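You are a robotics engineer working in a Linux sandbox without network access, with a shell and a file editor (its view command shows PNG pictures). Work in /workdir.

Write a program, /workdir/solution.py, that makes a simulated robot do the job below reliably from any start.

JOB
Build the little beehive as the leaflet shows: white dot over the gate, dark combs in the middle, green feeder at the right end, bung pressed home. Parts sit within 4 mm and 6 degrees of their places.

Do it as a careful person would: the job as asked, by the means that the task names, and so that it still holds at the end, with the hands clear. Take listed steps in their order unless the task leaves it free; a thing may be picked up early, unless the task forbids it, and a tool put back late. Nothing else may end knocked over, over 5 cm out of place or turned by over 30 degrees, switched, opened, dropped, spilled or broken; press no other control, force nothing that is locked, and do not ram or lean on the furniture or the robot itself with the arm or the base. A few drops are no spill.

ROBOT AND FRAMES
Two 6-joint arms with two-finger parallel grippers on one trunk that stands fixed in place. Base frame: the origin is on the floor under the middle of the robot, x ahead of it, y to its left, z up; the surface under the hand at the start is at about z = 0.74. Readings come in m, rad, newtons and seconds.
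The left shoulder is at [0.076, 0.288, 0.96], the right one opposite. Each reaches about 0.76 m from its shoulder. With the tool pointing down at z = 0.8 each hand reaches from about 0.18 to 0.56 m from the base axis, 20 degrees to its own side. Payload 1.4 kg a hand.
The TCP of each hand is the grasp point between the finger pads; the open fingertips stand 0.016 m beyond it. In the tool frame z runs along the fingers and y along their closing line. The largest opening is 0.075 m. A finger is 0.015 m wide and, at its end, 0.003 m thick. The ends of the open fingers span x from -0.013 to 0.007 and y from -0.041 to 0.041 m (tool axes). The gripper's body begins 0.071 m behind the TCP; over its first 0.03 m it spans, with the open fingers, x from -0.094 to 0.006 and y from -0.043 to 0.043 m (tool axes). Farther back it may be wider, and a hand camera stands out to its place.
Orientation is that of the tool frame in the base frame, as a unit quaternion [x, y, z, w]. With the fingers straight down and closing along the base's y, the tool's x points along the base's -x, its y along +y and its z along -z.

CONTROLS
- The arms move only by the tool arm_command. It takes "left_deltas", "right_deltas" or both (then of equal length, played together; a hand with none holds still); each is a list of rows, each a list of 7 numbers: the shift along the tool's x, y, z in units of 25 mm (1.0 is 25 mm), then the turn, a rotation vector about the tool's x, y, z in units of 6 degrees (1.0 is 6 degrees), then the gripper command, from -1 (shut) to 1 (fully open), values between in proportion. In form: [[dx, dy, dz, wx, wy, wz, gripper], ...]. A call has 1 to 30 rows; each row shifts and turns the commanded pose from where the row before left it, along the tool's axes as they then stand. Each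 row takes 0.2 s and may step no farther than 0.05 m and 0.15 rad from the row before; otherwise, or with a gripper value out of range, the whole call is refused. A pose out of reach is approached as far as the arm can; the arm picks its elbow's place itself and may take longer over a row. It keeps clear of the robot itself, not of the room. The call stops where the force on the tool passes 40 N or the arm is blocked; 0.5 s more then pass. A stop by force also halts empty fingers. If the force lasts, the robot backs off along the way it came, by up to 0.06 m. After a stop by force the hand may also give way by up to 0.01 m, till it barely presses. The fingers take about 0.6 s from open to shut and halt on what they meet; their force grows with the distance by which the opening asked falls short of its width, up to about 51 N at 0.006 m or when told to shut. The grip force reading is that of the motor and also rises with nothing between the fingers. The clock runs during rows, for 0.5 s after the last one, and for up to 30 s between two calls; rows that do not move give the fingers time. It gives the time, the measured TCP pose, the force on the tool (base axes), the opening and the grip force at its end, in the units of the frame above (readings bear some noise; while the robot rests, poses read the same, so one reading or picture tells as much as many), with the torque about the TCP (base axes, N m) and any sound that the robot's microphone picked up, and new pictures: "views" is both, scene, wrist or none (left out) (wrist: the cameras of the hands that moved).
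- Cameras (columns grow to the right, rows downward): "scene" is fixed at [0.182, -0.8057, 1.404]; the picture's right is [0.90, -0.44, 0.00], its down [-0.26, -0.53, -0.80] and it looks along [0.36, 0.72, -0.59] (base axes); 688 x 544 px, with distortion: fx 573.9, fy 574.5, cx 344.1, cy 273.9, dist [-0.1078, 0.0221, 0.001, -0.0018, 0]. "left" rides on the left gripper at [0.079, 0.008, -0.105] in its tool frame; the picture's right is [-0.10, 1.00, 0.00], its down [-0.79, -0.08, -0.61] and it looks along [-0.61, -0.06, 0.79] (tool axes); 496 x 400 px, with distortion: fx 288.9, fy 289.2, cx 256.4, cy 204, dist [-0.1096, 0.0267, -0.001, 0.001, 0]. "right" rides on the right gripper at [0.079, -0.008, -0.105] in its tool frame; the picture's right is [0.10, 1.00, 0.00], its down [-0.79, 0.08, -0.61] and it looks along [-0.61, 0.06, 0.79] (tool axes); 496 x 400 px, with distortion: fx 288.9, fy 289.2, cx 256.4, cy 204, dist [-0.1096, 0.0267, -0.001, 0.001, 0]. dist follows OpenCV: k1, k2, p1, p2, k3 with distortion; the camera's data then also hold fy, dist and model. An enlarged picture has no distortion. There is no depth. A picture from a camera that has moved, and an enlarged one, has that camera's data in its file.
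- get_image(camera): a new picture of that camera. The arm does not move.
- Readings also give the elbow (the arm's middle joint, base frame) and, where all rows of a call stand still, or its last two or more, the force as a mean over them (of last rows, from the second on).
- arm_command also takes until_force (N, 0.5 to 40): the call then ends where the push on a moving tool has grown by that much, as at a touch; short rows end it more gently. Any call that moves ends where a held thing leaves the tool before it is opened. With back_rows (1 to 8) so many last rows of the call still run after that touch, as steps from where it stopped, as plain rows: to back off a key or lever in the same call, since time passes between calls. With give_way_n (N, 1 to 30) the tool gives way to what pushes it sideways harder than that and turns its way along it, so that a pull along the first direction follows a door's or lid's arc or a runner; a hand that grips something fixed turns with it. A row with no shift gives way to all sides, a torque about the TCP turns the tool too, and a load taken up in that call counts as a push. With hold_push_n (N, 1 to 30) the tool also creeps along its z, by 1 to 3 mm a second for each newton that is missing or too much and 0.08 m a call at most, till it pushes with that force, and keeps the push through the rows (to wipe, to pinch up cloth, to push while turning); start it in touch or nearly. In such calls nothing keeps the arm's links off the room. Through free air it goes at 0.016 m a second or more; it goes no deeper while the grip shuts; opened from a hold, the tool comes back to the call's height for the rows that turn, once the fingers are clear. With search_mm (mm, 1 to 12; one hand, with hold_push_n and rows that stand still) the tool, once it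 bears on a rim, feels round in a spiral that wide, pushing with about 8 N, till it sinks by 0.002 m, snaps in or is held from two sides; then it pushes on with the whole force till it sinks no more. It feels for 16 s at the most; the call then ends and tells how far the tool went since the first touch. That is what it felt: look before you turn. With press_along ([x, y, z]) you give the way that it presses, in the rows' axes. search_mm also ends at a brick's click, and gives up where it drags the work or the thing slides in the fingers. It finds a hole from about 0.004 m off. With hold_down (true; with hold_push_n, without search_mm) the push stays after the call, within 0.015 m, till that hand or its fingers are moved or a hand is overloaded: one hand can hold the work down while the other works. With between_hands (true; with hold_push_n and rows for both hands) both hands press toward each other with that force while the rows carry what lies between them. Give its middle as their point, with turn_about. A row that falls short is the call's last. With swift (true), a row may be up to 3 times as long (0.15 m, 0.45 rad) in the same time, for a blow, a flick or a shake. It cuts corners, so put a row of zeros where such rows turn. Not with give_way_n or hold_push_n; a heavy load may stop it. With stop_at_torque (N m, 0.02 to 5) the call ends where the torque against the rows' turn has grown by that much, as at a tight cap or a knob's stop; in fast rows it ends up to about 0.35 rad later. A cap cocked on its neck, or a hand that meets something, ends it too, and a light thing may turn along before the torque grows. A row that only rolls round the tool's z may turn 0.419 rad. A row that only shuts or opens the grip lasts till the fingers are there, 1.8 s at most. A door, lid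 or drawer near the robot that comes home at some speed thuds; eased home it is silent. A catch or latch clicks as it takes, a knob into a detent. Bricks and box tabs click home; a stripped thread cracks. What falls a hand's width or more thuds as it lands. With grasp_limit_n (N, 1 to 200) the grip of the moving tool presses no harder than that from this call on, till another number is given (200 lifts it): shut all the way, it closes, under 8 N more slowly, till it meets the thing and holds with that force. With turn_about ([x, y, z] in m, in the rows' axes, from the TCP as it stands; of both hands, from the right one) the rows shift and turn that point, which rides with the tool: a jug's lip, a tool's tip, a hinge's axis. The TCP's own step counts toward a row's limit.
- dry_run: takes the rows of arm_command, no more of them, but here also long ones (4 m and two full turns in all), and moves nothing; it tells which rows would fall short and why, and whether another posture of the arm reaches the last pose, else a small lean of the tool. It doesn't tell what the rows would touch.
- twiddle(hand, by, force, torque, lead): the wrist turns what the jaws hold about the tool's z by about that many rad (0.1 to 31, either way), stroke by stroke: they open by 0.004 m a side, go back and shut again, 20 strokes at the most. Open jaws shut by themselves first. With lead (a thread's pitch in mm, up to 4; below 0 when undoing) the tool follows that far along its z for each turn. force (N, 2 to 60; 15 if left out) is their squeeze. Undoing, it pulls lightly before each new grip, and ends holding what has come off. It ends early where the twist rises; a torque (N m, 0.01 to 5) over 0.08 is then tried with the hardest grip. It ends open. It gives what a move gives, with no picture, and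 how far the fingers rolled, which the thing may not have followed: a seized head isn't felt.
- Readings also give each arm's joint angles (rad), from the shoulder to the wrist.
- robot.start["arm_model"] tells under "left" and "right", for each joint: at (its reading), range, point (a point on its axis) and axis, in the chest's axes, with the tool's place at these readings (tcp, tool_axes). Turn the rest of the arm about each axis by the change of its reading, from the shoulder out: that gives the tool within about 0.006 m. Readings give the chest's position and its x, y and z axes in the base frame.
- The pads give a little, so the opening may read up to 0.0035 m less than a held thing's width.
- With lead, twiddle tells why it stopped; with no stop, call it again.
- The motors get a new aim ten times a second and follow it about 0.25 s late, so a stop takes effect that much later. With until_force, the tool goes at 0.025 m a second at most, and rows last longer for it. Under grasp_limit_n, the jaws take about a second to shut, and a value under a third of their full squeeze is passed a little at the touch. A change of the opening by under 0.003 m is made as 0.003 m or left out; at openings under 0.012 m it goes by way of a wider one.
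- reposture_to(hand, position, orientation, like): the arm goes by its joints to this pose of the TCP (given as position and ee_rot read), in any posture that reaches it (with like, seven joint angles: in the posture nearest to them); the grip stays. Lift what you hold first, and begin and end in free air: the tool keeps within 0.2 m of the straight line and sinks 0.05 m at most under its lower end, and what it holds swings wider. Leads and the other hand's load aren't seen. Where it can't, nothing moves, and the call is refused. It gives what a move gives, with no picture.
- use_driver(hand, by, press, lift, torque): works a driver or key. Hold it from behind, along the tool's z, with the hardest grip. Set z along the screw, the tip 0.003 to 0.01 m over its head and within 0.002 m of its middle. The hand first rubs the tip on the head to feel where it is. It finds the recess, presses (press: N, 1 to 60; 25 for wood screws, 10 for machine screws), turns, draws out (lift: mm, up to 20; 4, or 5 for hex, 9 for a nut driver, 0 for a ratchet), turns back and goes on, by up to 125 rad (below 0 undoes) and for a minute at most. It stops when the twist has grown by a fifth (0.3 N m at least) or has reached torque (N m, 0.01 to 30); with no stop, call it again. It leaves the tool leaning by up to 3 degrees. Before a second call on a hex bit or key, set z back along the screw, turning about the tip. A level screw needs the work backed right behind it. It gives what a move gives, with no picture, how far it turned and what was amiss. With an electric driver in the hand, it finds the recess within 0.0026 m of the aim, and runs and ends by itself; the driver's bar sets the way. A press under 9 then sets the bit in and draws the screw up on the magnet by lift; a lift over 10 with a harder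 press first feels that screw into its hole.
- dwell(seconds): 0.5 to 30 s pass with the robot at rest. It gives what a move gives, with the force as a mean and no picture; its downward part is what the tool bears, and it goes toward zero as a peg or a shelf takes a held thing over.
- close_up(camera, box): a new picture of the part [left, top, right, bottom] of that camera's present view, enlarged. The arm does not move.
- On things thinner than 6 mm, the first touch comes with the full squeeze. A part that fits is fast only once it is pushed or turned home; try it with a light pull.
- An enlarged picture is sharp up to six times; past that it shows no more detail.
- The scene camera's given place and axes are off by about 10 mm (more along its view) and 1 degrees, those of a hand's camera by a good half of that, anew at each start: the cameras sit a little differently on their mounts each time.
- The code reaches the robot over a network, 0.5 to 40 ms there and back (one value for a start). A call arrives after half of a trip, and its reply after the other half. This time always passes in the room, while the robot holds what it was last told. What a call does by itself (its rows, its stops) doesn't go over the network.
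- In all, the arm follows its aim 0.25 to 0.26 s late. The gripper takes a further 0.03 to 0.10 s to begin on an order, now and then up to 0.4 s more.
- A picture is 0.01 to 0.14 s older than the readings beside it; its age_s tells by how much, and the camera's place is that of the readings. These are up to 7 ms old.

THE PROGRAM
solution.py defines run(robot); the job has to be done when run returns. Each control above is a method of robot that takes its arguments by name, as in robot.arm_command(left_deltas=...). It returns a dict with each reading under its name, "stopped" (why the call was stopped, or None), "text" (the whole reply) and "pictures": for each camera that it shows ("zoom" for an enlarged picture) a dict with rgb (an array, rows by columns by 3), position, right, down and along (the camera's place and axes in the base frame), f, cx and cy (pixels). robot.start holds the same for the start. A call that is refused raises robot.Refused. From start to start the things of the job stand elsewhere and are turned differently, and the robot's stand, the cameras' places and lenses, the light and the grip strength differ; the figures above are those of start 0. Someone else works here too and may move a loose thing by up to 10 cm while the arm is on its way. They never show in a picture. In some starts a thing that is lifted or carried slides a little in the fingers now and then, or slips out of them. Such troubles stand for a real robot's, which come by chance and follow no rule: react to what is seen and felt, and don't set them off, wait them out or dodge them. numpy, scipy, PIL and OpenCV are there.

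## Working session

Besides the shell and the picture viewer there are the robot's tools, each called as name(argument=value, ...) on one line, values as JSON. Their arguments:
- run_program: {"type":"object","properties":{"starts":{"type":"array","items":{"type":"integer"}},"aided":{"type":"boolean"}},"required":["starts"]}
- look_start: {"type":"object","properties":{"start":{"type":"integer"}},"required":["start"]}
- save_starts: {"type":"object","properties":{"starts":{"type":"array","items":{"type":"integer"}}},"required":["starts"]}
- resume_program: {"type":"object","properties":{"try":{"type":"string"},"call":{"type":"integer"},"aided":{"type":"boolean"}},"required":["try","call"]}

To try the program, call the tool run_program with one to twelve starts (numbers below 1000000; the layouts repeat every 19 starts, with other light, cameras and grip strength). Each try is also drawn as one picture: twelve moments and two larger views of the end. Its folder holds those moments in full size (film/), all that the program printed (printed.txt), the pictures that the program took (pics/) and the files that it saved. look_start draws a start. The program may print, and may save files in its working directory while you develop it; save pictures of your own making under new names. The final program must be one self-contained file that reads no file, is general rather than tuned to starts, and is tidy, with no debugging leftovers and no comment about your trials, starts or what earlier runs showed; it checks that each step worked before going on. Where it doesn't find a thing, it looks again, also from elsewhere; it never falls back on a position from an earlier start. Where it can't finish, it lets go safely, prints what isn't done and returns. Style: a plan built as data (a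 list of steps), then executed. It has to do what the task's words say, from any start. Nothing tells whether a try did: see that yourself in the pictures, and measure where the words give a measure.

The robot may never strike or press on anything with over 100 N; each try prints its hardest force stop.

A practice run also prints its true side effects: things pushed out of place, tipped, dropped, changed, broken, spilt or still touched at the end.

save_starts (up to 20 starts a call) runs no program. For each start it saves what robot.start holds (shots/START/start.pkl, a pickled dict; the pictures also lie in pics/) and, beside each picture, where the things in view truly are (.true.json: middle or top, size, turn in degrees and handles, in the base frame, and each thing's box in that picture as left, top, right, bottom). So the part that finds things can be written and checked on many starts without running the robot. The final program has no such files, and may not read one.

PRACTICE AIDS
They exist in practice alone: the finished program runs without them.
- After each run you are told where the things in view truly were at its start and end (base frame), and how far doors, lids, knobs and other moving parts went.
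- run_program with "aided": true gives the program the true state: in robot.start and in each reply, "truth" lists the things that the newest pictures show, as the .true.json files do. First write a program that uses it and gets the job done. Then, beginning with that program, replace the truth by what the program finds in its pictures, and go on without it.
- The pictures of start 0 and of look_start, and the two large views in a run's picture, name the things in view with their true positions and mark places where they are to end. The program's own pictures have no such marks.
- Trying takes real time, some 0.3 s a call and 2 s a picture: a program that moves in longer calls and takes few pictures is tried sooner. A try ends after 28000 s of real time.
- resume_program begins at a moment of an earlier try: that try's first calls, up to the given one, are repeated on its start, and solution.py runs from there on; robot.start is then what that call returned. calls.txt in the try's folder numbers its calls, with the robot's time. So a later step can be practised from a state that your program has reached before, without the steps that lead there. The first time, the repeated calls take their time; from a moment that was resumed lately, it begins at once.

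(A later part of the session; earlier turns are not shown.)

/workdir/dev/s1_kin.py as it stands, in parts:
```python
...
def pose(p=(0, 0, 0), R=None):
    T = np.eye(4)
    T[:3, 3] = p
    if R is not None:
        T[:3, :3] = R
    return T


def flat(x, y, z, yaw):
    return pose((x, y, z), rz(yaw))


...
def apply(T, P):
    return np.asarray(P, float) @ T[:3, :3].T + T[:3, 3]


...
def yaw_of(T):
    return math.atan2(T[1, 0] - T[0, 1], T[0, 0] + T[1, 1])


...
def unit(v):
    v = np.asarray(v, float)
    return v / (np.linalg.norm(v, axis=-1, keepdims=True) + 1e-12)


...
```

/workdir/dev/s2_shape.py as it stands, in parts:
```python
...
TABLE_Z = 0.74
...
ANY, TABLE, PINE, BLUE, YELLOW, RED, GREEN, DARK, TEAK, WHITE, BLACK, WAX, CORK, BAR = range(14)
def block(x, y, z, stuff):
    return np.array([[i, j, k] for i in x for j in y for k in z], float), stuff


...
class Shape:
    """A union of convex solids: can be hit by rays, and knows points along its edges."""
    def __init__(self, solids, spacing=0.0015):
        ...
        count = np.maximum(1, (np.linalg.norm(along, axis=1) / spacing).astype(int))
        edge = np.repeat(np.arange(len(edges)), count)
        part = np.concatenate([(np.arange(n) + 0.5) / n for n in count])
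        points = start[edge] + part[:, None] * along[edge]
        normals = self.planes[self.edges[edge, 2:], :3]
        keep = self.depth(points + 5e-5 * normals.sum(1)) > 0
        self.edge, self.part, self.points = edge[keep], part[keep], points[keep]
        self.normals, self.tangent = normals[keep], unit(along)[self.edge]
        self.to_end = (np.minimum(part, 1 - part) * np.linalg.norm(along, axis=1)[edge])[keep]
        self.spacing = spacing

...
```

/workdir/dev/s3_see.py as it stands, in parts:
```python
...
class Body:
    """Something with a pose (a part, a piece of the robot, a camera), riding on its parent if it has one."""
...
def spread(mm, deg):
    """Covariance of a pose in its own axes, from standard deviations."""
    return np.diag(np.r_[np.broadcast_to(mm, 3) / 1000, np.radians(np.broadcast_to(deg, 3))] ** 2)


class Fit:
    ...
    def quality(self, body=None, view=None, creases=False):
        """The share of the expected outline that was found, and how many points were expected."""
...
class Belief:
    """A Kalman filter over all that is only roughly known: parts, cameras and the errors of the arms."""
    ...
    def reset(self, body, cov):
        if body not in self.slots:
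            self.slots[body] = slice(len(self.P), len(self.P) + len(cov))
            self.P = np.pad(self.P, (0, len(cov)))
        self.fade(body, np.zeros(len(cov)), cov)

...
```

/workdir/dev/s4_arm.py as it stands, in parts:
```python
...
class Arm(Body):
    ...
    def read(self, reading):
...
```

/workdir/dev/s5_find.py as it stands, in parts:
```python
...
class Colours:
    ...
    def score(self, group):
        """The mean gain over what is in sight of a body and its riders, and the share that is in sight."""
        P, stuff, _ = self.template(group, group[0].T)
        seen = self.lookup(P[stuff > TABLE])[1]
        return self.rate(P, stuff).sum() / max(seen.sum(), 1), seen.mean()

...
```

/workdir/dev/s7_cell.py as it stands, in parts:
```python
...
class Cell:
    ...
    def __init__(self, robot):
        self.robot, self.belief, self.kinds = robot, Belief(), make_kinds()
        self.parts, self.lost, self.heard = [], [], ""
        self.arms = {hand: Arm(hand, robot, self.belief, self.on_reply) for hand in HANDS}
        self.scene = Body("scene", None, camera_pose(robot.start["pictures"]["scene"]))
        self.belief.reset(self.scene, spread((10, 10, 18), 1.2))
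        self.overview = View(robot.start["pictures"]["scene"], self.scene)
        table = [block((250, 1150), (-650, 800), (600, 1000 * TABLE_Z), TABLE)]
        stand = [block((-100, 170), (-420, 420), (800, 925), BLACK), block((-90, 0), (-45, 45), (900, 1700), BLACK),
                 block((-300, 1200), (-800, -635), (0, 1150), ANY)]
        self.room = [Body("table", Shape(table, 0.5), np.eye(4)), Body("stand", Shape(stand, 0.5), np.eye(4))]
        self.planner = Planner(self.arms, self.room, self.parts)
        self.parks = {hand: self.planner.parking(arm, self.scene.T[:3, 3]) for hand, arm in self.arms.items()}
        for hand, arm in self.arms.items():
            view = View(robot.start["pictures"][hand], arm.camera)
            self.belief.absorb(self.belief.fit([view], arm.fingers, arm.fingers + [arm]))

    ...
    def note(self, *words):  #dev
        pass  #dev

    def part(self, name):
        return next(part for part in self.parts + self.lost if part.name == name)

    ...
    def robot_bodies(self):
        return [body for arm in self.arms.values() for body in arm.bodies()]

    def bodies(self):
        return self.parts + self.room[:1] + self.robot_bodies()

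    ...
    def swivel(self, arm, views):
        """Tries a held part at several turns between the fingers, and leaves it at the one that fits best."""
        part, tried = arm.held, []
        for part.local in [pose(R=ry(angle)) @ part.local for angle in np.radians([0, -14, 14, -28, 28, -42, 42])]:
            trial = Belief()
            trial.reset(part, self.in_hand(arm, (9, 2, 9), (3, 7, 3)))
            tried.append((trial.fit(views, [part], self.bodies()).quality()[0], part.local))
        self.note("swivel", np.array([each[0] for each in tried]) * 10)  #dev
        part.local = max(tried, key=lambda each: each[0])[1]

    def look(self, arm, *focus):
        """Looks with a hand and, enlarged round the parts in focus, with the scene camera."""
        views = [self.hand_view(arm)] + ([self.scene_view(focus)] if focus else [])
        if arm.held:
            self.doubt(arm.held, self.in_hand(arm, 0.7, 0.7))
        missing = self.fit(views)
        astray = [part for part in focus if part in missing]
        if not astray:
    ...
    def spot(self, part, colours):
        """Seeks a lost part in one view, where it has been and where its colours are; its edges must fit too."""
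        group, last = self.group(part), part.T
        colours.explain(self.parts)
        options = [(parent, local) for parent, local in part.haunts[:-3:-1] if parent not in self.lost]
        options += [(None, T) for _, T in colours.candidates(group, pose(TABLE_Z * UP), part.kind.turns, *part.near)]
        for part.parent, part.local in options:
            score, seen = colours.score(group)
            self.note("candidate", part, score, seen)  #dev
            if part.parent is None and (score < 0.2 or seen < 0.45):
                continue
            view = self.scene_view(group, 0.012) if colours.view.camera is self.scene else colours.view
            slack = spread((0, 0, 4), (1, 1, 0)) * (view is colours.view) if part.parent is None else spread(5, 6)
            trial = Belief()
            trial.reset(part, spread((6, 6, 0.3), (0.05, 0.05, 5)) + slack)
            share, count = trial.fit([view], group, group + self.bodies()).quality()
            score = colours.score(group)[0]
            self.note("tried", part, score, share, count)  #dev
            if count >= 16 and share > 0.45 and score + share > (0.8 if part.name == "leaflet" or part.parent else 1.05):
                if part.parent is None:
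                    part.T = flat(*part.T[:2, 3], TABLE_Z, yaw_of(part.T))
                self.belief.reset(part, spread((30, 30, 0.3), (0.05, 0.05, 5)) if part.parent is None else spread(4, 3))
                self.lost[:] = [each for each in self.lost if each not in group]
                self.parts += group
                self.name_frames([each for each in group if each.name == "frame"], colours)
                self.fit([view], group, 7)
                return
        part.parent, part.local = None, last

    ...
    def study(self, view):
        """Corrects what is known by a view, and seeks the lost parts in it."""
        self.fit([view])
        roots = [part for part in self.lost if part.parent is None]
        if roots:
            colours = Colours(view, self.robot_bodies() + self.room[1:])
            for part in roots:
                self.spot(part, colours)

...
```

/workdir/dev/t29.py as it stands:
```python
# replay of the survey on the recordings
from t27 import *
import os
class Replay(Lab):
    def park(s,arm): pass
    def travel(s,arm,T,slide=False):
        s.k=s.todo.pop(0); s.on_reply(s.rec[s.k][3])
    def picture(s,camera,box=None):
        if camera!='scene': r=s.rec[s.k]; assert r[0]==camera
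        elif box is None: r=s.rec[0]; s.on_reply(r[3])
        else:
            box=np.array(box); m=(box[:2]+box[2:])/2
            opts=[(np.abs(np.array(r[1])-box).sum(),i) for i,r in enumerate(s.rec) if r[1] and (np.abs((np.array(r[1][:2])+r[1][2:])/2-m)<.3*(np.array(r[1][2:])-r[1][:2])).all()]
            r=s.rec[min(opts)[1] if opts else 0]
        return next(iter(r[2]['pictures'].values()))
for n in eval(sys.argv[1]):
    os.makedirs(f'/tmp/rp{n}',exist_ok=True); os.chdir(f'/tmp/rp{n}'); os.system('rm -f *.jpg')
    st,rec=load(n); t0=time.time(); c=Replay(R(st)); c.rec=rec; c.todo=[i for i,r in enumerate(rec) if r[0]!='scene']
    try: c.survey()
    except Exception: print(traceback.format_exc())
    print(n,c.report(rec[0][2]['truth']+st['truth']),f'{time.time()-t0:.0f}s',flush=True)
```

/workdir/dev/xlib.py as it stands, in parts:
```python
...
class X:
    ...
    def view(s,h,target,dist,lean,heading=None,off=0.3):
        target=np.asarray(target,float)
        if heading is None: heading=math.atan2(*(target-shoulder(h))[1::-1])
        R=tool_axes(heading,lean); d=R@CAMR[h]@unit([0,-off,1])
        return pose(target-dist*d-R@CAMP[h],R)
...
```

```bash
cd /tmp; cut -c1-220 rp28/log.txt | head -70; grep -E "bung" rp31/log.txt rp32/log.txt rp37/log.txt | cut -c1-150; grep leaflet rp35/log.txt
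```

```text
[0 0s 3] candidate leaflet (906,219,740,-92) 0.24 1.00
[0 0s 3] tried leaflet (909,214,740,-94) 0.25 0.53 102.00
[0 0s 3] candidate leaflet (965,278,740,-76) 0.19 1.00
[0 0s 3] candidate leaflet (876,130,740,180) 0.21 1.00
[0 0s 3] tried leaflet (892,150,740,179) 0.17 0.29 127.00
[0 0s 6] candidate box (671,560,740,-140) 0.54 1.00
[0 0s 6] tried box (670,559,741,-139) 0.54 0.44 288.00
[0 0s 6] candidate box (655,585,740,-164) 0.39 1.00
[0 0s 6] tried box (659,573,740,-158) 0.42 0.21 271.00
[0 0s 6] candidate box (655,535,740,176) 0.36 1.00
[0 0s 6] tried box (658,533,740,169) 0.36 0.08 257.00
[0 0s 7] candidate roof (718,-222,740,8) 0.61 0.10
[0 0s 7] candidate roof (691,-231,740,4) 0.86 0.08
[0 0s 7] candidate roof (619,-294,740,96) 2.47 0.02
[0 0s 9] candidate floor (585,144,740,100) 0.47 1.00
[0 0s 9] tried floor (590,137,740,96) 0.45 0.40 204.00
[0 0s 9] candidate floor (594,172,740,160) 0.46 1.00
[0 0s 9] tried floor (590,168,740,152) 0.43 0.24 212.00
[0 0s 9] candidate floor (594,172,740,-24) 0.42 1.00
[0 0s 9] tried floor (590,161,740,-25) 0.42 0.25 213.00
[0 0s 10] candidate crown board (580,210,740,176) 0.64 1.00
[0 0s 11] tried crown board (578,206,740,-180) 0.63 0.36 172.00
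[0 0s 11] candidate crown board (627,202,740,100) 0.65 1.00
[0 0s 11] tried crown board (626,200,740,95) 0.64 0.48 159.00
[0 0s 11]   o0 cro:0.5/161 scen[ 0.3 -0.1  5.1 -0.3 -0.2  0.5] crow[-8.2 10.6  0.  -0.   0.  -0.9] 
[0 0s 12] candidate rack (389,-92,740,100) 0.36 0.65
[0 0s 12] tried rack (396,-97,740,94) 0.34 0.42 605.00
[0 0s 12] candidate rack (389,-127,740,56) 0.34 0.50
[0 0s 12] tried rack (390,-125,740,52) 0.29 0.13 560.00
[0 0s 12] candidate rack (337,-171,740,28) 0.27 0.45
[0 0s 17] candidate gate block (400,194,740,96) 0.31 1.00
[0 0s 17] tried gate block (400,192,740,91) 0.35 0.94 154.00
[0 0s 17]   o1  
[0 0s 18] candidate bung (340,-54,740,0) 0.31 1.00
[0 0s 18] tried bung (341,-57,740,0) 0.27 0.38 19.00
[0 0s 18] candidate bung (356,-14,740,0) 0.27 1.00
[0 0s 18] tried bung (358,-13,740,-0) 0.27 0.19 71.00
[0 0s 18] candidate bung (344,-94,740,0) 0.31 0.78
[0 0s 18] tried bung (350,-92,740,0) 0.29 0.48 14.00
[0 0s 18]   o2 cro:0.5/87 left[ 3.1 -5.4  9.4 -1.3  5.5 -3.1] crow[12.3  0.1  0.  -0.  -0.   0.1] gate[11.5  0.9  0.   0.  -0.   0.2] 
[0 0s 19] candidate leaflet (832,174,740,-80) 0.32 0.48
[0 0s 19] tried leaflet (827,167,744,-91) 0.28 0.40 63.00
[0 0s 19] candidate leaflet (936,56,740,176) 0.33 0.64
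[0 0s 19] tried leaflet (929,56,736,176) 0.38 0.26 56.00
[0 0s 19] candidate leaflet (1098,-136,740,-76) 0.26 0.55
[0 0s 19] tried leaflet (1105,-145,735,-70) 0.29 0.23 31.00
[0 0s 20] candidate box (597,518,740,44) 0.52 0.80
[0 0s 20] tried box (611,518,717,45) 0.65 0.90 77.00
[0 0s 20]   o3 box:0.6/147 box[-8.1 -5.  -0.1  0.  -0.  -1.1] 
[0 0s 20] sides box [3.3 4. ] -0.7182145118713379
[0 0s 21] candidate roof (637,518,740,48) -0.08 0.23
[0 0s 21] candidate roof (348,599,740,136) -0.20 0.30
[0 0s 22] candidate floor (547,107,740,104) 0.34 0.65
[0 0s 22] tried floor (550,107,737,102) 0.35 1.00 22.00
[0 0s 22]   o4  left[-2.   0.5  0.7  0.3 -0.1  0.1] floo[-0.   2.4 -0.1  0.  -0.   0.5] 
[0 0s 22] sides floor [12.3 17. ] -4.688726425170898
[0 0s 22] candidate rack (372,655,740,16) 0.25 0.14
[0 0s 22] candidate rack (460,725,740,36) 0.58 0.07
[0 0s 22] candidate rack (381,567,740,56) -0.06 0.22
[0 0s 23] candidate bung (596,558,740,-16) 0.26 0.76
[0 0s 23] tried bung (596,558,740,-16) 0.26 0.00 0.00
[0 0s 23] candidate bung (584,550,740,0) 0.26 0.58
[0 0s 23] tried bung (584,550,740,0) 0.26 0.00 0.00
[0 0s 23] candidate bung (640,514,740,16) 0.24 0.68
[0 0s 23] tried bung (640,514,740,16) 0.24 0.00 0.00
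[0 0s 23]   o5 cro:0.2/49 gat:0.0/10 box:0.1/12 flo:0.3/67 BAD crown board floor
[0 0s 23]   o6 box:0.3/12 left[-3.5  2.7 -0.9 -0.1 -0.4  0.5] gate[ 2.6  1.6  0.   0.  -0.  -0.4] 
[0 0s 23] sides box [-0.5 -0.6] 0.8533613681793213
[0 0s 24] candidate leaflet (802,189,740,-92) 0.37 0.49
[0 0s 24] tried leaflet (805,195,738,-95) 0.32 0.81 54.00
rp31/log.txt:[0 0s 17] candidate bung (528,658,740,0) 0.35 1.00
rp31/log.txt:[0 0s 17] tried bung (528,658,740,0) 0.35 0.00 0.00
rp31/log.txt:[0 0s 17] candidate bung (640,662,740,16) 0.34 1.00
rp31/log.txt:[0 0s 17] tried bung (640,662,740,16) 0.34 0.00 0.00
rp31/log.txt:[0 0s 17] candidate bung (580,662,740,16) 0.34 1.00
rp31/log.txt:[0 0s 17] tried bung (580,662,740,16) 0.34 0.00 0.00
rp31/log.txt:[0 0s 18] candidate bung (496,658,740,8) 0.38 0.99
rp31/log.txt:[0 0s 18] tried bung (498,654,739,8) 0.34 0.16 5.00
rp31/log.txt:[0 0s 18] candidate bung (480,654,740,-16) 0.39 0.88
rp31/log.txt:[0 0s 18] tried bung (484,654,741,-16) 0.39 0.17 4.00
rp31/log.txt:[0 0s 18] candidate bung (504,658,740,-8) 0.35 1.00
rp31/log.txt:[0 0s 18] tried bung (506,655,739,-8) 0.34 0.30 5.00
rp31/log.txt:[0 0s 19] candidate bung (424,-150,740,-8) 0.61 1.00
rp31/log.txt:[0 0s 19] tried bung (422,-149,739,-8) 0.62 1.00 3.00
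rp31/log.txt:[0 0s 19] candidate bung (528,-190,740,0) 0.41 0.93
rp31/log.txt:[0 0s 19] tried bung (528,-190,740,0) 0.41 0.00 0.00
rp31/log.txt:[0 0s 19] candidate bung (316,-30,740,16) 0.34 0.90
rp31/log.txt:[0 0s 19] tried bung (317,-31,741,16) 0.35 0.18 7.00
rp31/log.txt:[0 0s 20] candidate bung (424,-150,740,8) 0.65 1.00
rp31/log.txt:[0 0s 20] tried bung (424,-150,740,8) 0.65 0.00 0.00
rp31/log.txt:[0 0s 20] candidate bung (524,-190,740,0) 0.43 0.90
rp31/log.txt:[0 0s 20] tried bung (524,-190,740,0) 0.43 0.00 0.00
rp31/log.txt:[0 0s 20] candidate bung (484,-186,740,16) 0.41 0.94
rp31/log.txt:[0 0s 20] tried bung (484,-186,740,16) 0.41 0.00 0.00
rp31/log.txt:[0 0s 21] candidate bung (476,-366,740,-8) 0.38 0.86
rp31/log.txt:[0 0s 21] tried bung (475,-365,740,-8) 0.40 0.56 4.00
rp31/log.txt:[0 0s 21] candidate bung (476,-322,740,0) 0.34 0.52
rp31/log.txt:[0 0s 21] tried bung (476,-320,740,-0) 0.34 0.57 2.00
rp31/log.txt:[0 0s 21] candidate bung (480,-414,740,16) 0.42 0.28
rp31/log.txt:[0 0s 23] candidate bung (424,-150,740,-16) 0.66 1.00
rp31/log.txt:[0 0s 23] tried bung (423,-147,739,-16) 0.72 0.86 9.00
rp31/log.txt:[0 0s 23] candidate bung (320,2,740,16) 0.31 0.95
rp31/log.txt:[0 0s 23] tried bung (318,1,740,16) 0.31 0.18 7.00
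rp31/log.txt:[0 0s 23] candidate bung (316,22,740,8) 0.25 0.94
rp31/log.txt:[0 0s 23] tried bung (316,25,741,8) 0.23 0.05 9.00
rp31/log.txt:[0 0s 24] candidate bung (320,-14,740,16) 0.41 0.99
rp31/log.txt:[0 0s 24] tried bung (319,-12,740,16) 0.39 0.04 8.00
rp31/log.txt:[0 0s 24] candidate bung (312,14,740,8) 0.34 1.00
rp31/log.txt:[0 0s 24] tried bung (313,11,739,8) 0.34 0.17 9.00
rp31/log.txt:[0 0s 24] candidate bung (320,30,740,16) 0.32 1.00
rp31/log.txt:[0 0s 24] tried bung (316,32,740,16) 0.32 0.06 8.00
rp32/log.txt:[0 0s 17] candidate bung (408,-218,740,16) 0.31 1.00
rp32/log.txt:[0 0s 17] tried bung (412,-220,740,16) 0.31 0.29 19.00
rp32/log.txt:[0 0s 17] candidate bung (448,-226,740,16) 0.32 0.98
rp32/log.txt:[0 0s 17] tried bung (450,-233,740,16) 0.30 0.27 17.00
rp32/log.txt:[0 0s 17] candidate bung (352,-122,740,16) 0.63 0.42
rp32/log.txt:[0 0s 20] candidate bung (464,654,740,16) 0.38 0.98
rp32/log.txt:[0 0s 20] tried bung (466,654,740,16) 0.37 0.18 3.00
rp32/log.txt:[0 0s 20] candidate bung (504,654,740,16) 0.38 1.00
rp32/log.txt:[0 0s 20] tried bung (508,653,741,16) 0.35 0.33 3.00
rp32/log.txt:[0 0s 20] candidate bung (480,662,740,-8) 0.33 1.00
rp32/log.txt:[0 0s 20] tried bung (479,659,738,-8) 0.34 0.07 4.00
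rp32/log.txt:[0 0s 24] candidate bung (368,-98,740,0) 0.68 1.00
rp32/log.txt:[0 0s 24] tried bung (370,-100,740,-0) 0.72 1.00 6.00
rp32/log.txt:[0 0s 24] candidate bung (480,-206,740,16) 0.41 0.97
rp32/log.txt:[0 0s 24] tried bung (480,-206,740,16) 0.41 0.00 0.00
rp32/log.txt:[0 0s 24] candidate bung (464,-202,740,8) 0.37 1.00
rp32/log.txt:[0 0s 24] tried bung (464,-202,740,8) 0.37 0.00 0.00
rp32/log.txt:[0 0s 25] candidate bung (372,-98,740,8) 0.71 1.00
rp32/log.txt:[0 0s 25] tried bung (372,-98,740,8) 0.71 0.00 0.00
rp32/log.txt:[0 0s 25] candidate bung (280,-2,740,-16) 0.41 0.96
rp32/log.txt:[0 0s 25] tried bung (279,2,739,-16) 0.42 0.07 6.00
rp32/log.txt:[0 0s 25] candidate bung (284,-50,740,16) 0.34 1.00
rp32/log.txt:[0 0s 25] tried bung (286,-50,740,16) 0.33 0.07 8.00
rp32/log.txt:[0 0s 26] candidate bung (436,-382,740,8) 0.38 0.38
rp32/log.txt:[0 0s 26] candidate bung (440,-338,740,-16) 0.39 0.37
rp32/log.txt:[0 0s 26] candidate bung (472,-238,740,8) 0.58 0.18
rp32/log.txt:[0 0s 26] candidate bung (460,-214,740,16) 0.52 0.49
rp32/log.txt:[0 0s 27] tried bung (461,-215,740,16) 0.53 0.57 3.00
rp32/log.txt:[0 0s 27] candidate bung (604,-350,740,8) 0.18 1.00
rp32/log.txt:[0 0s 27] candidate bung (584,-394,740,0) 0.22 0.64
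rp32/log.txt:[0 0s 27] tried bung (585,-395,741,-0) 0.23 0.37 4.00
rp32/log.txt:[0 0s 27] candidate bung (284,2,740,-8) 0.39 0.97
rp32/log.txt:[0 0s 27] tried bung (288,4,740,-8) 0.35 0.02 9.00
rp32/log.txt:[0 0s 27] candidate bung (284,50,740,8) 0.30 1.00
rp32/log.txt:[0 0s 27] tried bung (285,50,740,8) 0.29 0.10 8.00
rp32/log.txt:[0 0s 27] candidate bung (280,230,740,-16) 0.26 1.00
rp32/log.txt:[0 0s 27] tried bung (280,230,740,-16) 0.26 0.00 0.00
rp37/log.txt:[0 0s 9] candidate bung (548,666,740,8) 0.32 1.00
rp37/log.txt:[0 0s 9] tried bung (548,666,740,8) 0.32 0.00 0.00
rp37/log.txt:[0 0s 9] candidate bung (608,658,740,8) 0.32 1.00
rp37/log.txt:[0 0s 9] tried bung (608,658,740,8) 0.32 0.00 0.00
rp37/log.txt:[0 0s 9] candidate bung (640,658,740,8) 0.32 1.00
rp37/log.txt:[0 0s 9] tried bung (640,658,740,8) 0.32 0.00 0.00
rp37/log.txt:[0 0s 10] candidate bung (476,658,740,-16) 0.39 0.99
rp37/log.txt:[0 0s 10] tried bung (473,658,739,-16) 0.38 0.16 5.00
rp37/log.txt:[0 0s 10] candidate bung (520,658,740,16) 0.35 1.00
rp37/log.txt:[0 0s 10] tried bung (520,657,740,16) 0.35 0.05 4.00
rp37/log.txt:[0 0s 10] candidate bung (496,670,740,-16) 0.29 1.00
rp37/log.txt:[0 0s 10] tried bung (497,669,740,-16) 0.28 0.02 4.00
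rp37/log.txt:[0 0s 11] candidate bung (424,-122,740,0) 0.67 1.00
rp37/log.txt:[0 0s 11] tried bung (424,-122,740,0) 0.67 0.00 0.00
rp37/log.txt:[0 0s 11] candidate bung (484,-174,740,-8) 0.40 0.98
rp37/log.txt:[0 0s 11] tried bung (484,-174,740,-8) 0.40 0.00 0.00
rp37/log.txt:[0 0s 11] candidate bung (336,34,740,-16) 0.35 0.96
rp37/log.txt:[0 0s 11] tried bung (338,34,740,-16) 0.34 0.06 10.00
rp37/log.txt:[0 0s 11] candidate bung (424,-122,740,0) 0.71 1.00
rp37/log.txt:[0 0s 11] tried bung (424,-122,740,0) 0.71 0.00 0.00
rp37/log.txt:[0 0s 11] candidate bung (312,6,740,-16) 0.43 0.98
rp37/log.txt:[0 0s 11] tried bung (316,7,740,-16) 0.41 0.34 8.00
rp37/log.txt:[0 0s 11] candidate bung (472,-174,740,8) 0.39 0.96
rp37/log.txt:[0 0s 11] tried bung (472,-174,740,8) 0.39 0.00 0.00
rp37/log.txt:[0 0s 12] candidate bung (488,-354,740,-8) 0.43 0.88
rp37/log.txt:[0 0s 12] tried bung (492,-354,741,-8) 0.38 0.55 2.00
rp37/log.txt:[0 0s 12] candidate bung (464,-354,740,16) 0.39 0.87
rp37/log.txt:[0 0s 12] tried bung (462,-357,739,16) 0.40 0.59 2.00
rp37/log.txt:[0 0s 12] candidate bung (480,-406,740,16) 0.42 0.37
rp37/log.txt:[0 0s 12] candidate bung (424,-122,740,-8) 0.69 1.00
rp37/log.txt:[0 0s 12] tried bung (423,-120,739,-8) 0.73 0.88 11.00
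rp37/log.txt:[0 0s 12] candidate bung (340,-58,740,8) 0.41 0.84
rp37/log.txt:[0 0s 12] tried bung (339,-58,740,8) 0.41 0.34 6.00
rp37/log.txt:[0 0s 12] candidate bung (328,-2,740,16) 0.26 1.00
rp37/log.txt:[0 0s 12] tried bung (328,-1,740,16) 0.27 0.14 9.00
rp37/log.txt:[0 0s 13] candidate bung (320,-26,740,16) 0.41 1.00
rp37/log.txt:[0 0s 13] tried bung (319,-26,740,16) 0.43 0.17 7.00
rp37/log.txt:[0 0s 13] candidate bung (320,6,740,16) 0.34 1.00
rp37/log.txt:[0 0s 13] tried bung (314,9,740,16) 0.37 0.13 9.00
rp37/log.txt:[0 0s 13] candidate bung (332,34,740,16) 0.30 1.00
rp37/log.txt:[0 0s 13] tried bung (334,33,740,16) 0.27 0.10 7.00
[0 0s 2] candidate leaflet (1010,145,740,8) 0.27 1.00
[0 0s 2] tried leaflet (1016,154,740,1) 0.21 0.19 109.00
[0 0s 2] candidate leaflet (995,71,740,0) 0.17 1.00
[0 0s 2] candidate leaflet (1069,219,740,24) 0.22 1.00
[0 0s 2] tried leaflet (1061,219,740,25) 0.23 0.30 83.00
[0 0s 9] candidate leaflet (965,56,740,-104) 0.25 0.40
[0 0s 9] candidate leaflet (743,86,740,104) 0.55 0.39
[0 0s 9] candidate leaflet (995,-166,740,104) 0.24 0.58
[0 0s 9] tried leaflet (995,-165,735,100) 0.28 0.50 31.00
[0 0s 11] candidate leaflet (1069,-77,740,-172) 0.36 0.71
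[0 0s 11] tried leaflet (1061,-75,739,-177) 0.36 0.30 47.00
[0 0s 11] candidate leaflet (995,-18,740,-132) 0.19 0.59
[0 0s 11] candidate leaflet (980,-18,740,180) 0.25 0.74
[0 0s 11] tried leaflet (980,-7,736,-176) 0.23 0.22 33.00
[0 0s 12] candidate leaflet (788,-18,740,164) 4.72 0.05
[0 0s 12] candidate leaflet (625,-270,740,120) 2.77 0.44
[0 0s 12] candidate leaflet (1024,-181,740,-36) 0.44 0.25
[0 0s 13] candidate leaflet (1010,41,740,-132) 0.44 0.54
[0 0s 13] tried leaflet (1009,49,736,-133) 0.43 0.42 40.00
[0 0s 13] candidate leaflet (921,86,740,-104) 0.30 0.36
[0 0s 13] candidate leaflet (995,-107,740,156) 0.48 0.35
[0 0s 14] candidate leaflet (1054,160,740,-36) 0.25 0.75
[0 0s 14] tried leaflet (1057,155,745,-38) 0.27 0.13 41.00
[0 0s 14] candidate leaflet (950,71,740,-24) 0.18 0.74
[0 0s 14] candidate leaflet (1010,41,740,-36) 0.21 0.60
[0 0s 14] tried leaflet (1012,39,740,-32) 0.20 0.22 30.00
[0 0s 14] candidate leaflet (1039,248,740,-24) 0.25 0.42
[0 0s 14] candidate leaflet (728,71,740,172) 0.47 0.44
[0 0s 14] candidate leaflet (980,189,740,4) 0.21 0.64
[0 0s 14] tried leaflet (980,187,738,7) 0.19 0.31 34.00
```

```bash
cd /workdir/dev; python3 - <<'EOF'
s=open('s7_cell.py').read()
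s=s.replace('''BLACK),
                 block((-300, 1200), (-800, -635), (0, 1150), ANY)]
        self.room = [Body("table", Shape(table, 0.5), np.eye(4)), Body("stand", Shape(stand, 0.5), np.eye(4))]
''','''BLACK)]
        wall = [block((-300, 1200), (-800, -635), (0, 1150), ANY)]
        self.room = [Body("room", Shape(solids, 0.5), np.eye(4)) for solids in (table, stand, wall)]
''').replace("self.robot_bodies() + self.room[1:])","self.robot_bodies() + self.room[1:2])")
a=s.index("            slack = spread"); b=s.index("                self.lost[:] =")
s=s[:a]+'''            trial = Belief()
            trial.reset(part, spread((9, 9, 8), (1, 1, 5)) if part.parent is None else spread(7, 6))
            fit = trial.fit([view], group, group + self.bodies())
            share, count = fit.quality()
            self.note("tried", part, colours.score(group)[0], share, count, fit.quality(creases=True)[0])  #dev
            share = (share * count + 2) / (count + 6)
            if share > 0.45 and colours.score(group)[0] + share > (0.8 if part.name == "leaflet" or part.parent else 1.1):
                if part.parent is None:
                    eye, middle = view.camera.T[:3, 3], apply(part.T, part.shape.centre)
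                    middle += (eye - middle) * (TABLE_Z + part.shape.centre[2] - middle[2]) / (eye - middle)[2]
                    part.T = flat(*middle, yaw_of(part.T)) @ pose(-part.shape.centre)
                self.belief.reset(part, spread((30, 30, 0.3), (0.05, 0.05, 5)) if part.parent is None else spread(4, 3))
'''+s[b:]
s=s.replace("self.fit([view], group, 7)","self.fit([view], group, 14)")
open('s7_cell.py','w').write(s)
s=open('s2_shape.py').read()
s=s.replace('''        self.to_end = (np.minimum(part, 1 - part) * np.linalg.norm(along, axis=1)[edge])[keep]
''','''        turn = np.abs(unit(along) @ unit(along).T)
        joined = np.linalg.norm(self.verts[self.edges[:, :2]][:, None, :, None] - self.verts[self.edges[:, :2]][:, None], axis=-1) < 1e-6
        curved = (joined.any((2, 3)) & (turn > 0.93) & (turn < 0.995)).any(1)
        self.to_end = (np.minimum(part, 1 - part) * np.linalg.norm(along, axis=1)[edge] + curved[edge])[keep]
''')
open('s2_shape.py','w').write(s)
EOF
export OMP_NUM_THREADS=1 OPENBLAS_NUM_THREADS=1; python3 t29.py "range(19,28)" > /tmp/a.txt 2>&1 & python3 t29.py "[28,29,30,31,32,33,34,35,37]" > /tmp/b.txt 2>&1; wait; cat /tmp/a.txt /tmp/b.txt; cd /tmp; for n in leaflet box roof floor crown rack gate bung; do echo $n; grep -h "tried $n" rp*/log.txt | awk '{printf "%s/%s/%d/%s ", $(NF-3),$(NF-2),$(NF-1),$NF} END {print ""}'; done
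```

```text
19  box 1,-0[3] roo 2,0 flo 1,-0[80] cro 2,0 rac 1,0 com 2,0 fou 2,0 fou 2,0 fee 2,0 com 1,0 fou 2,0 gat 1,-0 gat 1,-0 bun 1,8 12s
20  box 1,0[17] roo 5,0 flo 2,1[73] cro 1,1 rac 5,0 com 5,0 fou 5,0 fou 5,0 fee 4,0 com 4,0 fou 4,0 gat 2,1 gat 2,1 bun 3,2 11s
21  box 4,-0[12] roo 5,-0 flo 0,-1[94] cro 3,-0 rac 5,-1 com 6,-0 fou 6,-1 fou 5,-1 fee 5,-1 com 5,-1 fou 4,-1 gat 2,-1 gat 2,-1 bun 3,0 12s
22  box 7,-0[13] roo 5,-1 flo 4,-1[79] cro 5,-1 rac 1,-1 com 2,-1 fou 1,-1 fou 1,-1 fee 1,-1 com 2,-1 fou 1,-1 gat 3,-1 gat 3,-1 bun 1,3 11s
23  box 1,0[13] roo 1,0 flo 1,0[67] cro 1,-0 rac 1,-0 com 1,-0 fou 2,-0 fou 1,-0 fee 3,-0 com 2,-0 fou 2,-0 gat 0,-0 gat 1,-0 bun 1,9 11s
24  box 4,-0[14] roo 2,0 flo 3,-0[86] cro 4,0 rac 2,-0 com 3,-0 fou 3,-0 fou 2,-0 fee 3,-0 com 3,-0 fou 3,-0 gat 4,-0 gat 4,-0 bun 3,7 11s
25  box 2,0[12] roo 2,0 flo 1,-0[88] cro 2,0 rac 2,-0 com 2,-0 fou 2,-0 fou 2,-0 fee 2,-0 com 2,-0 fou 1,-0 gat 1,-0 gat 1,-0 bun 0,4 LOST leaflet 14s
26  box 3,-0[10] roo 2,-0 flo 2,-0[79] cro 3,-0 rac 1,-0 com 1,-0 fou 1,0 fou 1,0 fee 1,0 com 1,0 fou 1,0 gat 1,-0 gat 1,-0 bun 0,-2 11s
27  box 3,0[14] roo 3,0 flo 2,0[103] cro 2,0 rac 2,0 com 2,0 fou 2,0 fou 2,0 fee 2,0 com 2,0 fou 2,0 gat 2,0 gat 2,0 bun 2,9 10s
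28  box 5,-0[12] roo 6,0 flo 19,0[4] cro 2,1 rac 4,0 com 4,0 fou 4,0 fou 4,0 fee 5,0 com 5,0 fou 4,0 gat 3,-0 gat 3,-0 bun 3,-0 12s
29  box 3,-0[17] roo 4,-0 flo 13,0[12] cro 2,-0 rac 4,0 com 4,0 fou 4,0 fou 4,0 fee 4,0 com 4,0 fou 4,0 gat 3,0 gat 3,0 bun 4,-2 11s
30  box 6,0[16] roo 3,-1 flo 3,-0[87] cro 5,-0 rac 1,-0 com 1,-0 fou 1,-0 fou 1,-0 fee 1,-0 com 2,-0 fou 1,-0 gat 3,-0 gat 3,-0 bun 2,-2 11s
31  box 1,0[4] roo 2,-0 flo 1,0[76] cro 2,-0 rac 1,0 com 2,0 fou 2,0 fou 2,-0 fee 2,0 com 2,0 fou 2,0 gat 2,-0 gat 2,-0 bun 1,6 12s
32  box 2,0[11] cro 2,1 rac 3,-0 com 3,-0 fou 3,-0 fou 3,-0 fee 3,-1 com 3,-0 fou 3,-0 roo 3,0 flo 2,0[19] gat 3,-1 gat 2,-0 bun 3,2 16s
33  box 6,-0[16] roo 3,1 flo 4,1[93] cro 5,0 rac 2,0 com 2,0 fou 2,0 fou 2,0 fee 2,0 com 2,0 fou 2,0 gat 4,0 gat 4,0 bun 3,-0 11s
34  box 4,-0[15] roo 3,-0 flo 3,0[102] cro 3,0 rac 1,-0 com 2,-0 fou 2,-0 fou 2,-0 fee 2,-0 com 2,-0 fou 2,-0 gat 2,-0 gat 2,-0 bun 2,-8 11s
35  box 2,-0[4] roo 2,0 flo 2,-1[83] cro 2,-0 rac 1,0 com 2,0 fou 1,-0 fou 2,0 fee 1,0 com 2,0 fou 2,0 gat 1,-0 gat 1,0 bun 1,-3 LOST leaflet 12s
37  box 7,-1[9] roo 5,-1 flo 6,-0[97] cro 7,0 rac 3,-0 com 3,-0 fou 3,-0 fou 3,-0 fee 4,-0 com 4,-0 fou 4,0 gat 4,-0 gat 4,-0 bun 4,-6 11s
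leaflet
0.37/0.89/111/0.84 0.39/0.71/62/0.60 0.40/0.92/80/0.72 0.40/0.89/102/0.78 0.37/0.89/118/0.75 0.37/0.52/66/0.56 0.29/0.39/36/0.47 0.29/0.41/55/0.38 0.26/0.28/43/0.29 0.20/0.23/47/0.21 0.36/0.37/53/0.36 0.27/0.21/45/0.27 0.27/0.26/27/0.26 0.28/0.15/40/0.24 0.45/0.40/12/0.39 0.21/0.29/50/0.30 0.40/0.80/65/0.71 0.34/0.94/109/0.79 0.32/0.96/74/0.87 0.34/0.74/77/0.61 0.36/0.86/127/0.77 0.38/0.80/64/0.65 0.18/0.14/67/0.13 0.21/0.09/51/0.11 0.19/0.15/50/0.10 0.29/0.29/63/0.31 0.26/0.19/39/0.26 0.27/0.44/74/0.52 0.28/0.23/52/0.27 0.26/0.16/54/0.22 0.28/0.27/42/0.32 0.41/0.40/47/0.45 0.46/0.55/53/0.56 0.33/0.59/99/0.63 0.36/0.87/102/0.80 0.23/0.17/64/0.19 0.23/0.60/36/0.46 0.32/0.20/26/0.18 0.22/0.27/36/0.27 0.32/0.28/60/0.29 0.42/0.43/43/0.41 0.25/0.25/42/0.22 0.26/0.21/39/0.18 0.28/0.15/26/0.22 0.23/0.47/12/0.53 0.22/0.36/22/0.29 0.41/0.91/121/0.78 
box
0.56/0.99/232/0.90 0.66/0.92/259/0.90 0.73/0.96/293/0.89 0.66/0.95/250/0.89 0.75/0.95/231/0.90 0.69/0.95/391/0.90 0.66/0.92/353/0.90 0.68/0.99/262/0.90 0.64/0.86/335/0.82 0.58/0.94/216/0.87 0.67/0.94/260/0.89 0.57/0.96/237/0.88 0.59/0.94/244/0.83 0.57/0.98/161/0.87 0.47/0.98/337/0.91 0.64/0.99/268/0.91 0.56/0.97/284/0.90 0.63/0.98/198/0.89 
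roof
0.63/0.93/144/0.94 0.61/0.95/228/0.96 0.63/0.99/205/0.93 0.69/0.99/237/0.99 0.68/1.00/144/0.97 0.66/0.98/203/0.92 0.54/0.82/254/0.87 0.59/0.99/125/0.95 0.66/0.98/168/0.97 0.60/0.90/246/0.92 0.70/0.99/224/0.98 0.65/0.98/224/0.97 0.70/0.93/246/0.94 0.33/0.58/139/0.67 0.28/0.07/134/0.12 0.44/0.75/15/0.78 0.47/0.84/16/0.88 0.60/0.98/151/0.97 0.63/0.97/156/0.96 0.69/0.99/235/0.99 0.65/0.99/144/0.97 
floor
0.72/0.94/228/0.91 0.71/0.94/213/0.95 0.71/0.94/240/0.97 0.74/0.84/208/0.91 0.71/0.76/202/0.68 0.75/0.89/216/0.90 0.61/0.94/235/0.95 0.74/0.94/194/0.96 0.73/0.91/255/0.95 0.51/0.73/103/0.50 0.59/0.59/209/0.58 0.66/0.87/218/0.77 0.75/0.71/101/0.58 0.42/0.28/199/0.26 0.35/0.31/224/0.26 0.36/0.25/237/0.22 0.60/0.93/40/0.90 0.71/0.85/215/0.93 0.69/0.93/241/0.94 0.74/0.98/236/0.93 0.80/1.00/216/0.95 
crown
0.80/0.96/218/0.96 0.76/1.00/202/0.99 0.82/0.99/150/0.99 0.78/1.00/202/0.98 0.77/0.98/201/0.97 0.72/0.75/219/0.86 0.79/1.00/232/0.98 0.59/0.91/145/0.92 0.78/1.00/234/0.98 0.72/0.95/212/0.92 0.64/0.93/167/0.86 0.79/1.00/200/0.99 0.81/0.99/100/0.97 0.72/1.00/219/0.97 0.69/0.91/218/0.95 0.75/0.96/154/0.98 0.81/1.00/199/0.98 0.80/0.99/207/0.98 
rack
0.65/0.68/655/0.77 0.66/0.72/620/0.81 0.60/0.78/792/0.83 0.66/0.72/650/0.79 0.71/0.71/731/0.78 0.69/0.77/698/0.83 0.45/0.75/733/0.82 0.60/0.65/678/0.76 0.59/0.79/717/0.83 0.58/0.74/657/0.82 0.65/0.71/625/0.80 0.71/0.73/568/0.80 0.71/0.69/640/0.76 0.38/0.73/674/0.80 0.56/0.79/676/0.83 0.52/0.73/696/0.79 0.75/0.70/573/0.77 0.67/0.72/618/0.79 
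gate
0.46/0.92/153/0.88 0.48/0.94/149/0.91 0.55/0.81/170/0.78 0.53/0.95/166/0.91 0.50/0.90/152/0.84 0.55/0.91/162/0.90 0.57/0.91/167/0.90 0.55/0.91/154/0.83 0.57/0.88/170/0.81 0.41/0.94/156/0.92 0.57/0.88/207/0.84 0.52/0.90/199/0.85 0.47/0.94/164/0.91 0.66/0.95/41/0.73 0.49/0.89/148/0.89 0.58/0.90/145/0.84 0.55/0.87/159/0.81 0.50/0.74/186/0.69 
bung
0.70/1.00/30/0.98 0.69/1.00/43/0.97 0.73/1.00/37/0.93 0.68/0.99/46/0.98 0.72/0.97/44/0.94 0.72/1.00/37/0.98 0.72/0.94/54/0.95 0.69/0.93/40/0.91 0.68/1.00/42/0.99 0.33/0.66/18/0.60 0.30/0.55/24/0.49 0.30/0.33/38/0.28 0.06/0.28/9/0.22 0.30/0.26/6/0.20 0.18/0.25/12/0.21 0.76/1.00/17/0.96 0.68/1.00/39/0.96 0.68/1.00/48/0.97 0.32/0.67/4/0.64 0.32/0.32/7/0.32 0.29/0.30/7/0.24 0.33/0.13/17/0.11 0.32/0.38/14/0.33 0.34/0.16/19/0.16 0.63/0.76/12/0.77 0.24/0.39/33/0.40 0.26/0.42/31/0.41 0.18/0.36/36/0.33 0.34/0.37/12/0.30 0.30/0.32/18/0.30 0.31/0.22/13/0.18 0.73/0.99/12/0.95 0.66/0.93/49/0.93 0.66/1.00/36/0.97 0.71/1.00/45/0.97 0.30/0.47/8/0.40 0.26/0.45/6/0.46 0.28/0.31/7/0.27 0.38/0.20/17/0.37 0.39/0.29/17/0.40 0.33/0.18/18/0.26 0.67/0.92/12/0.90 
```

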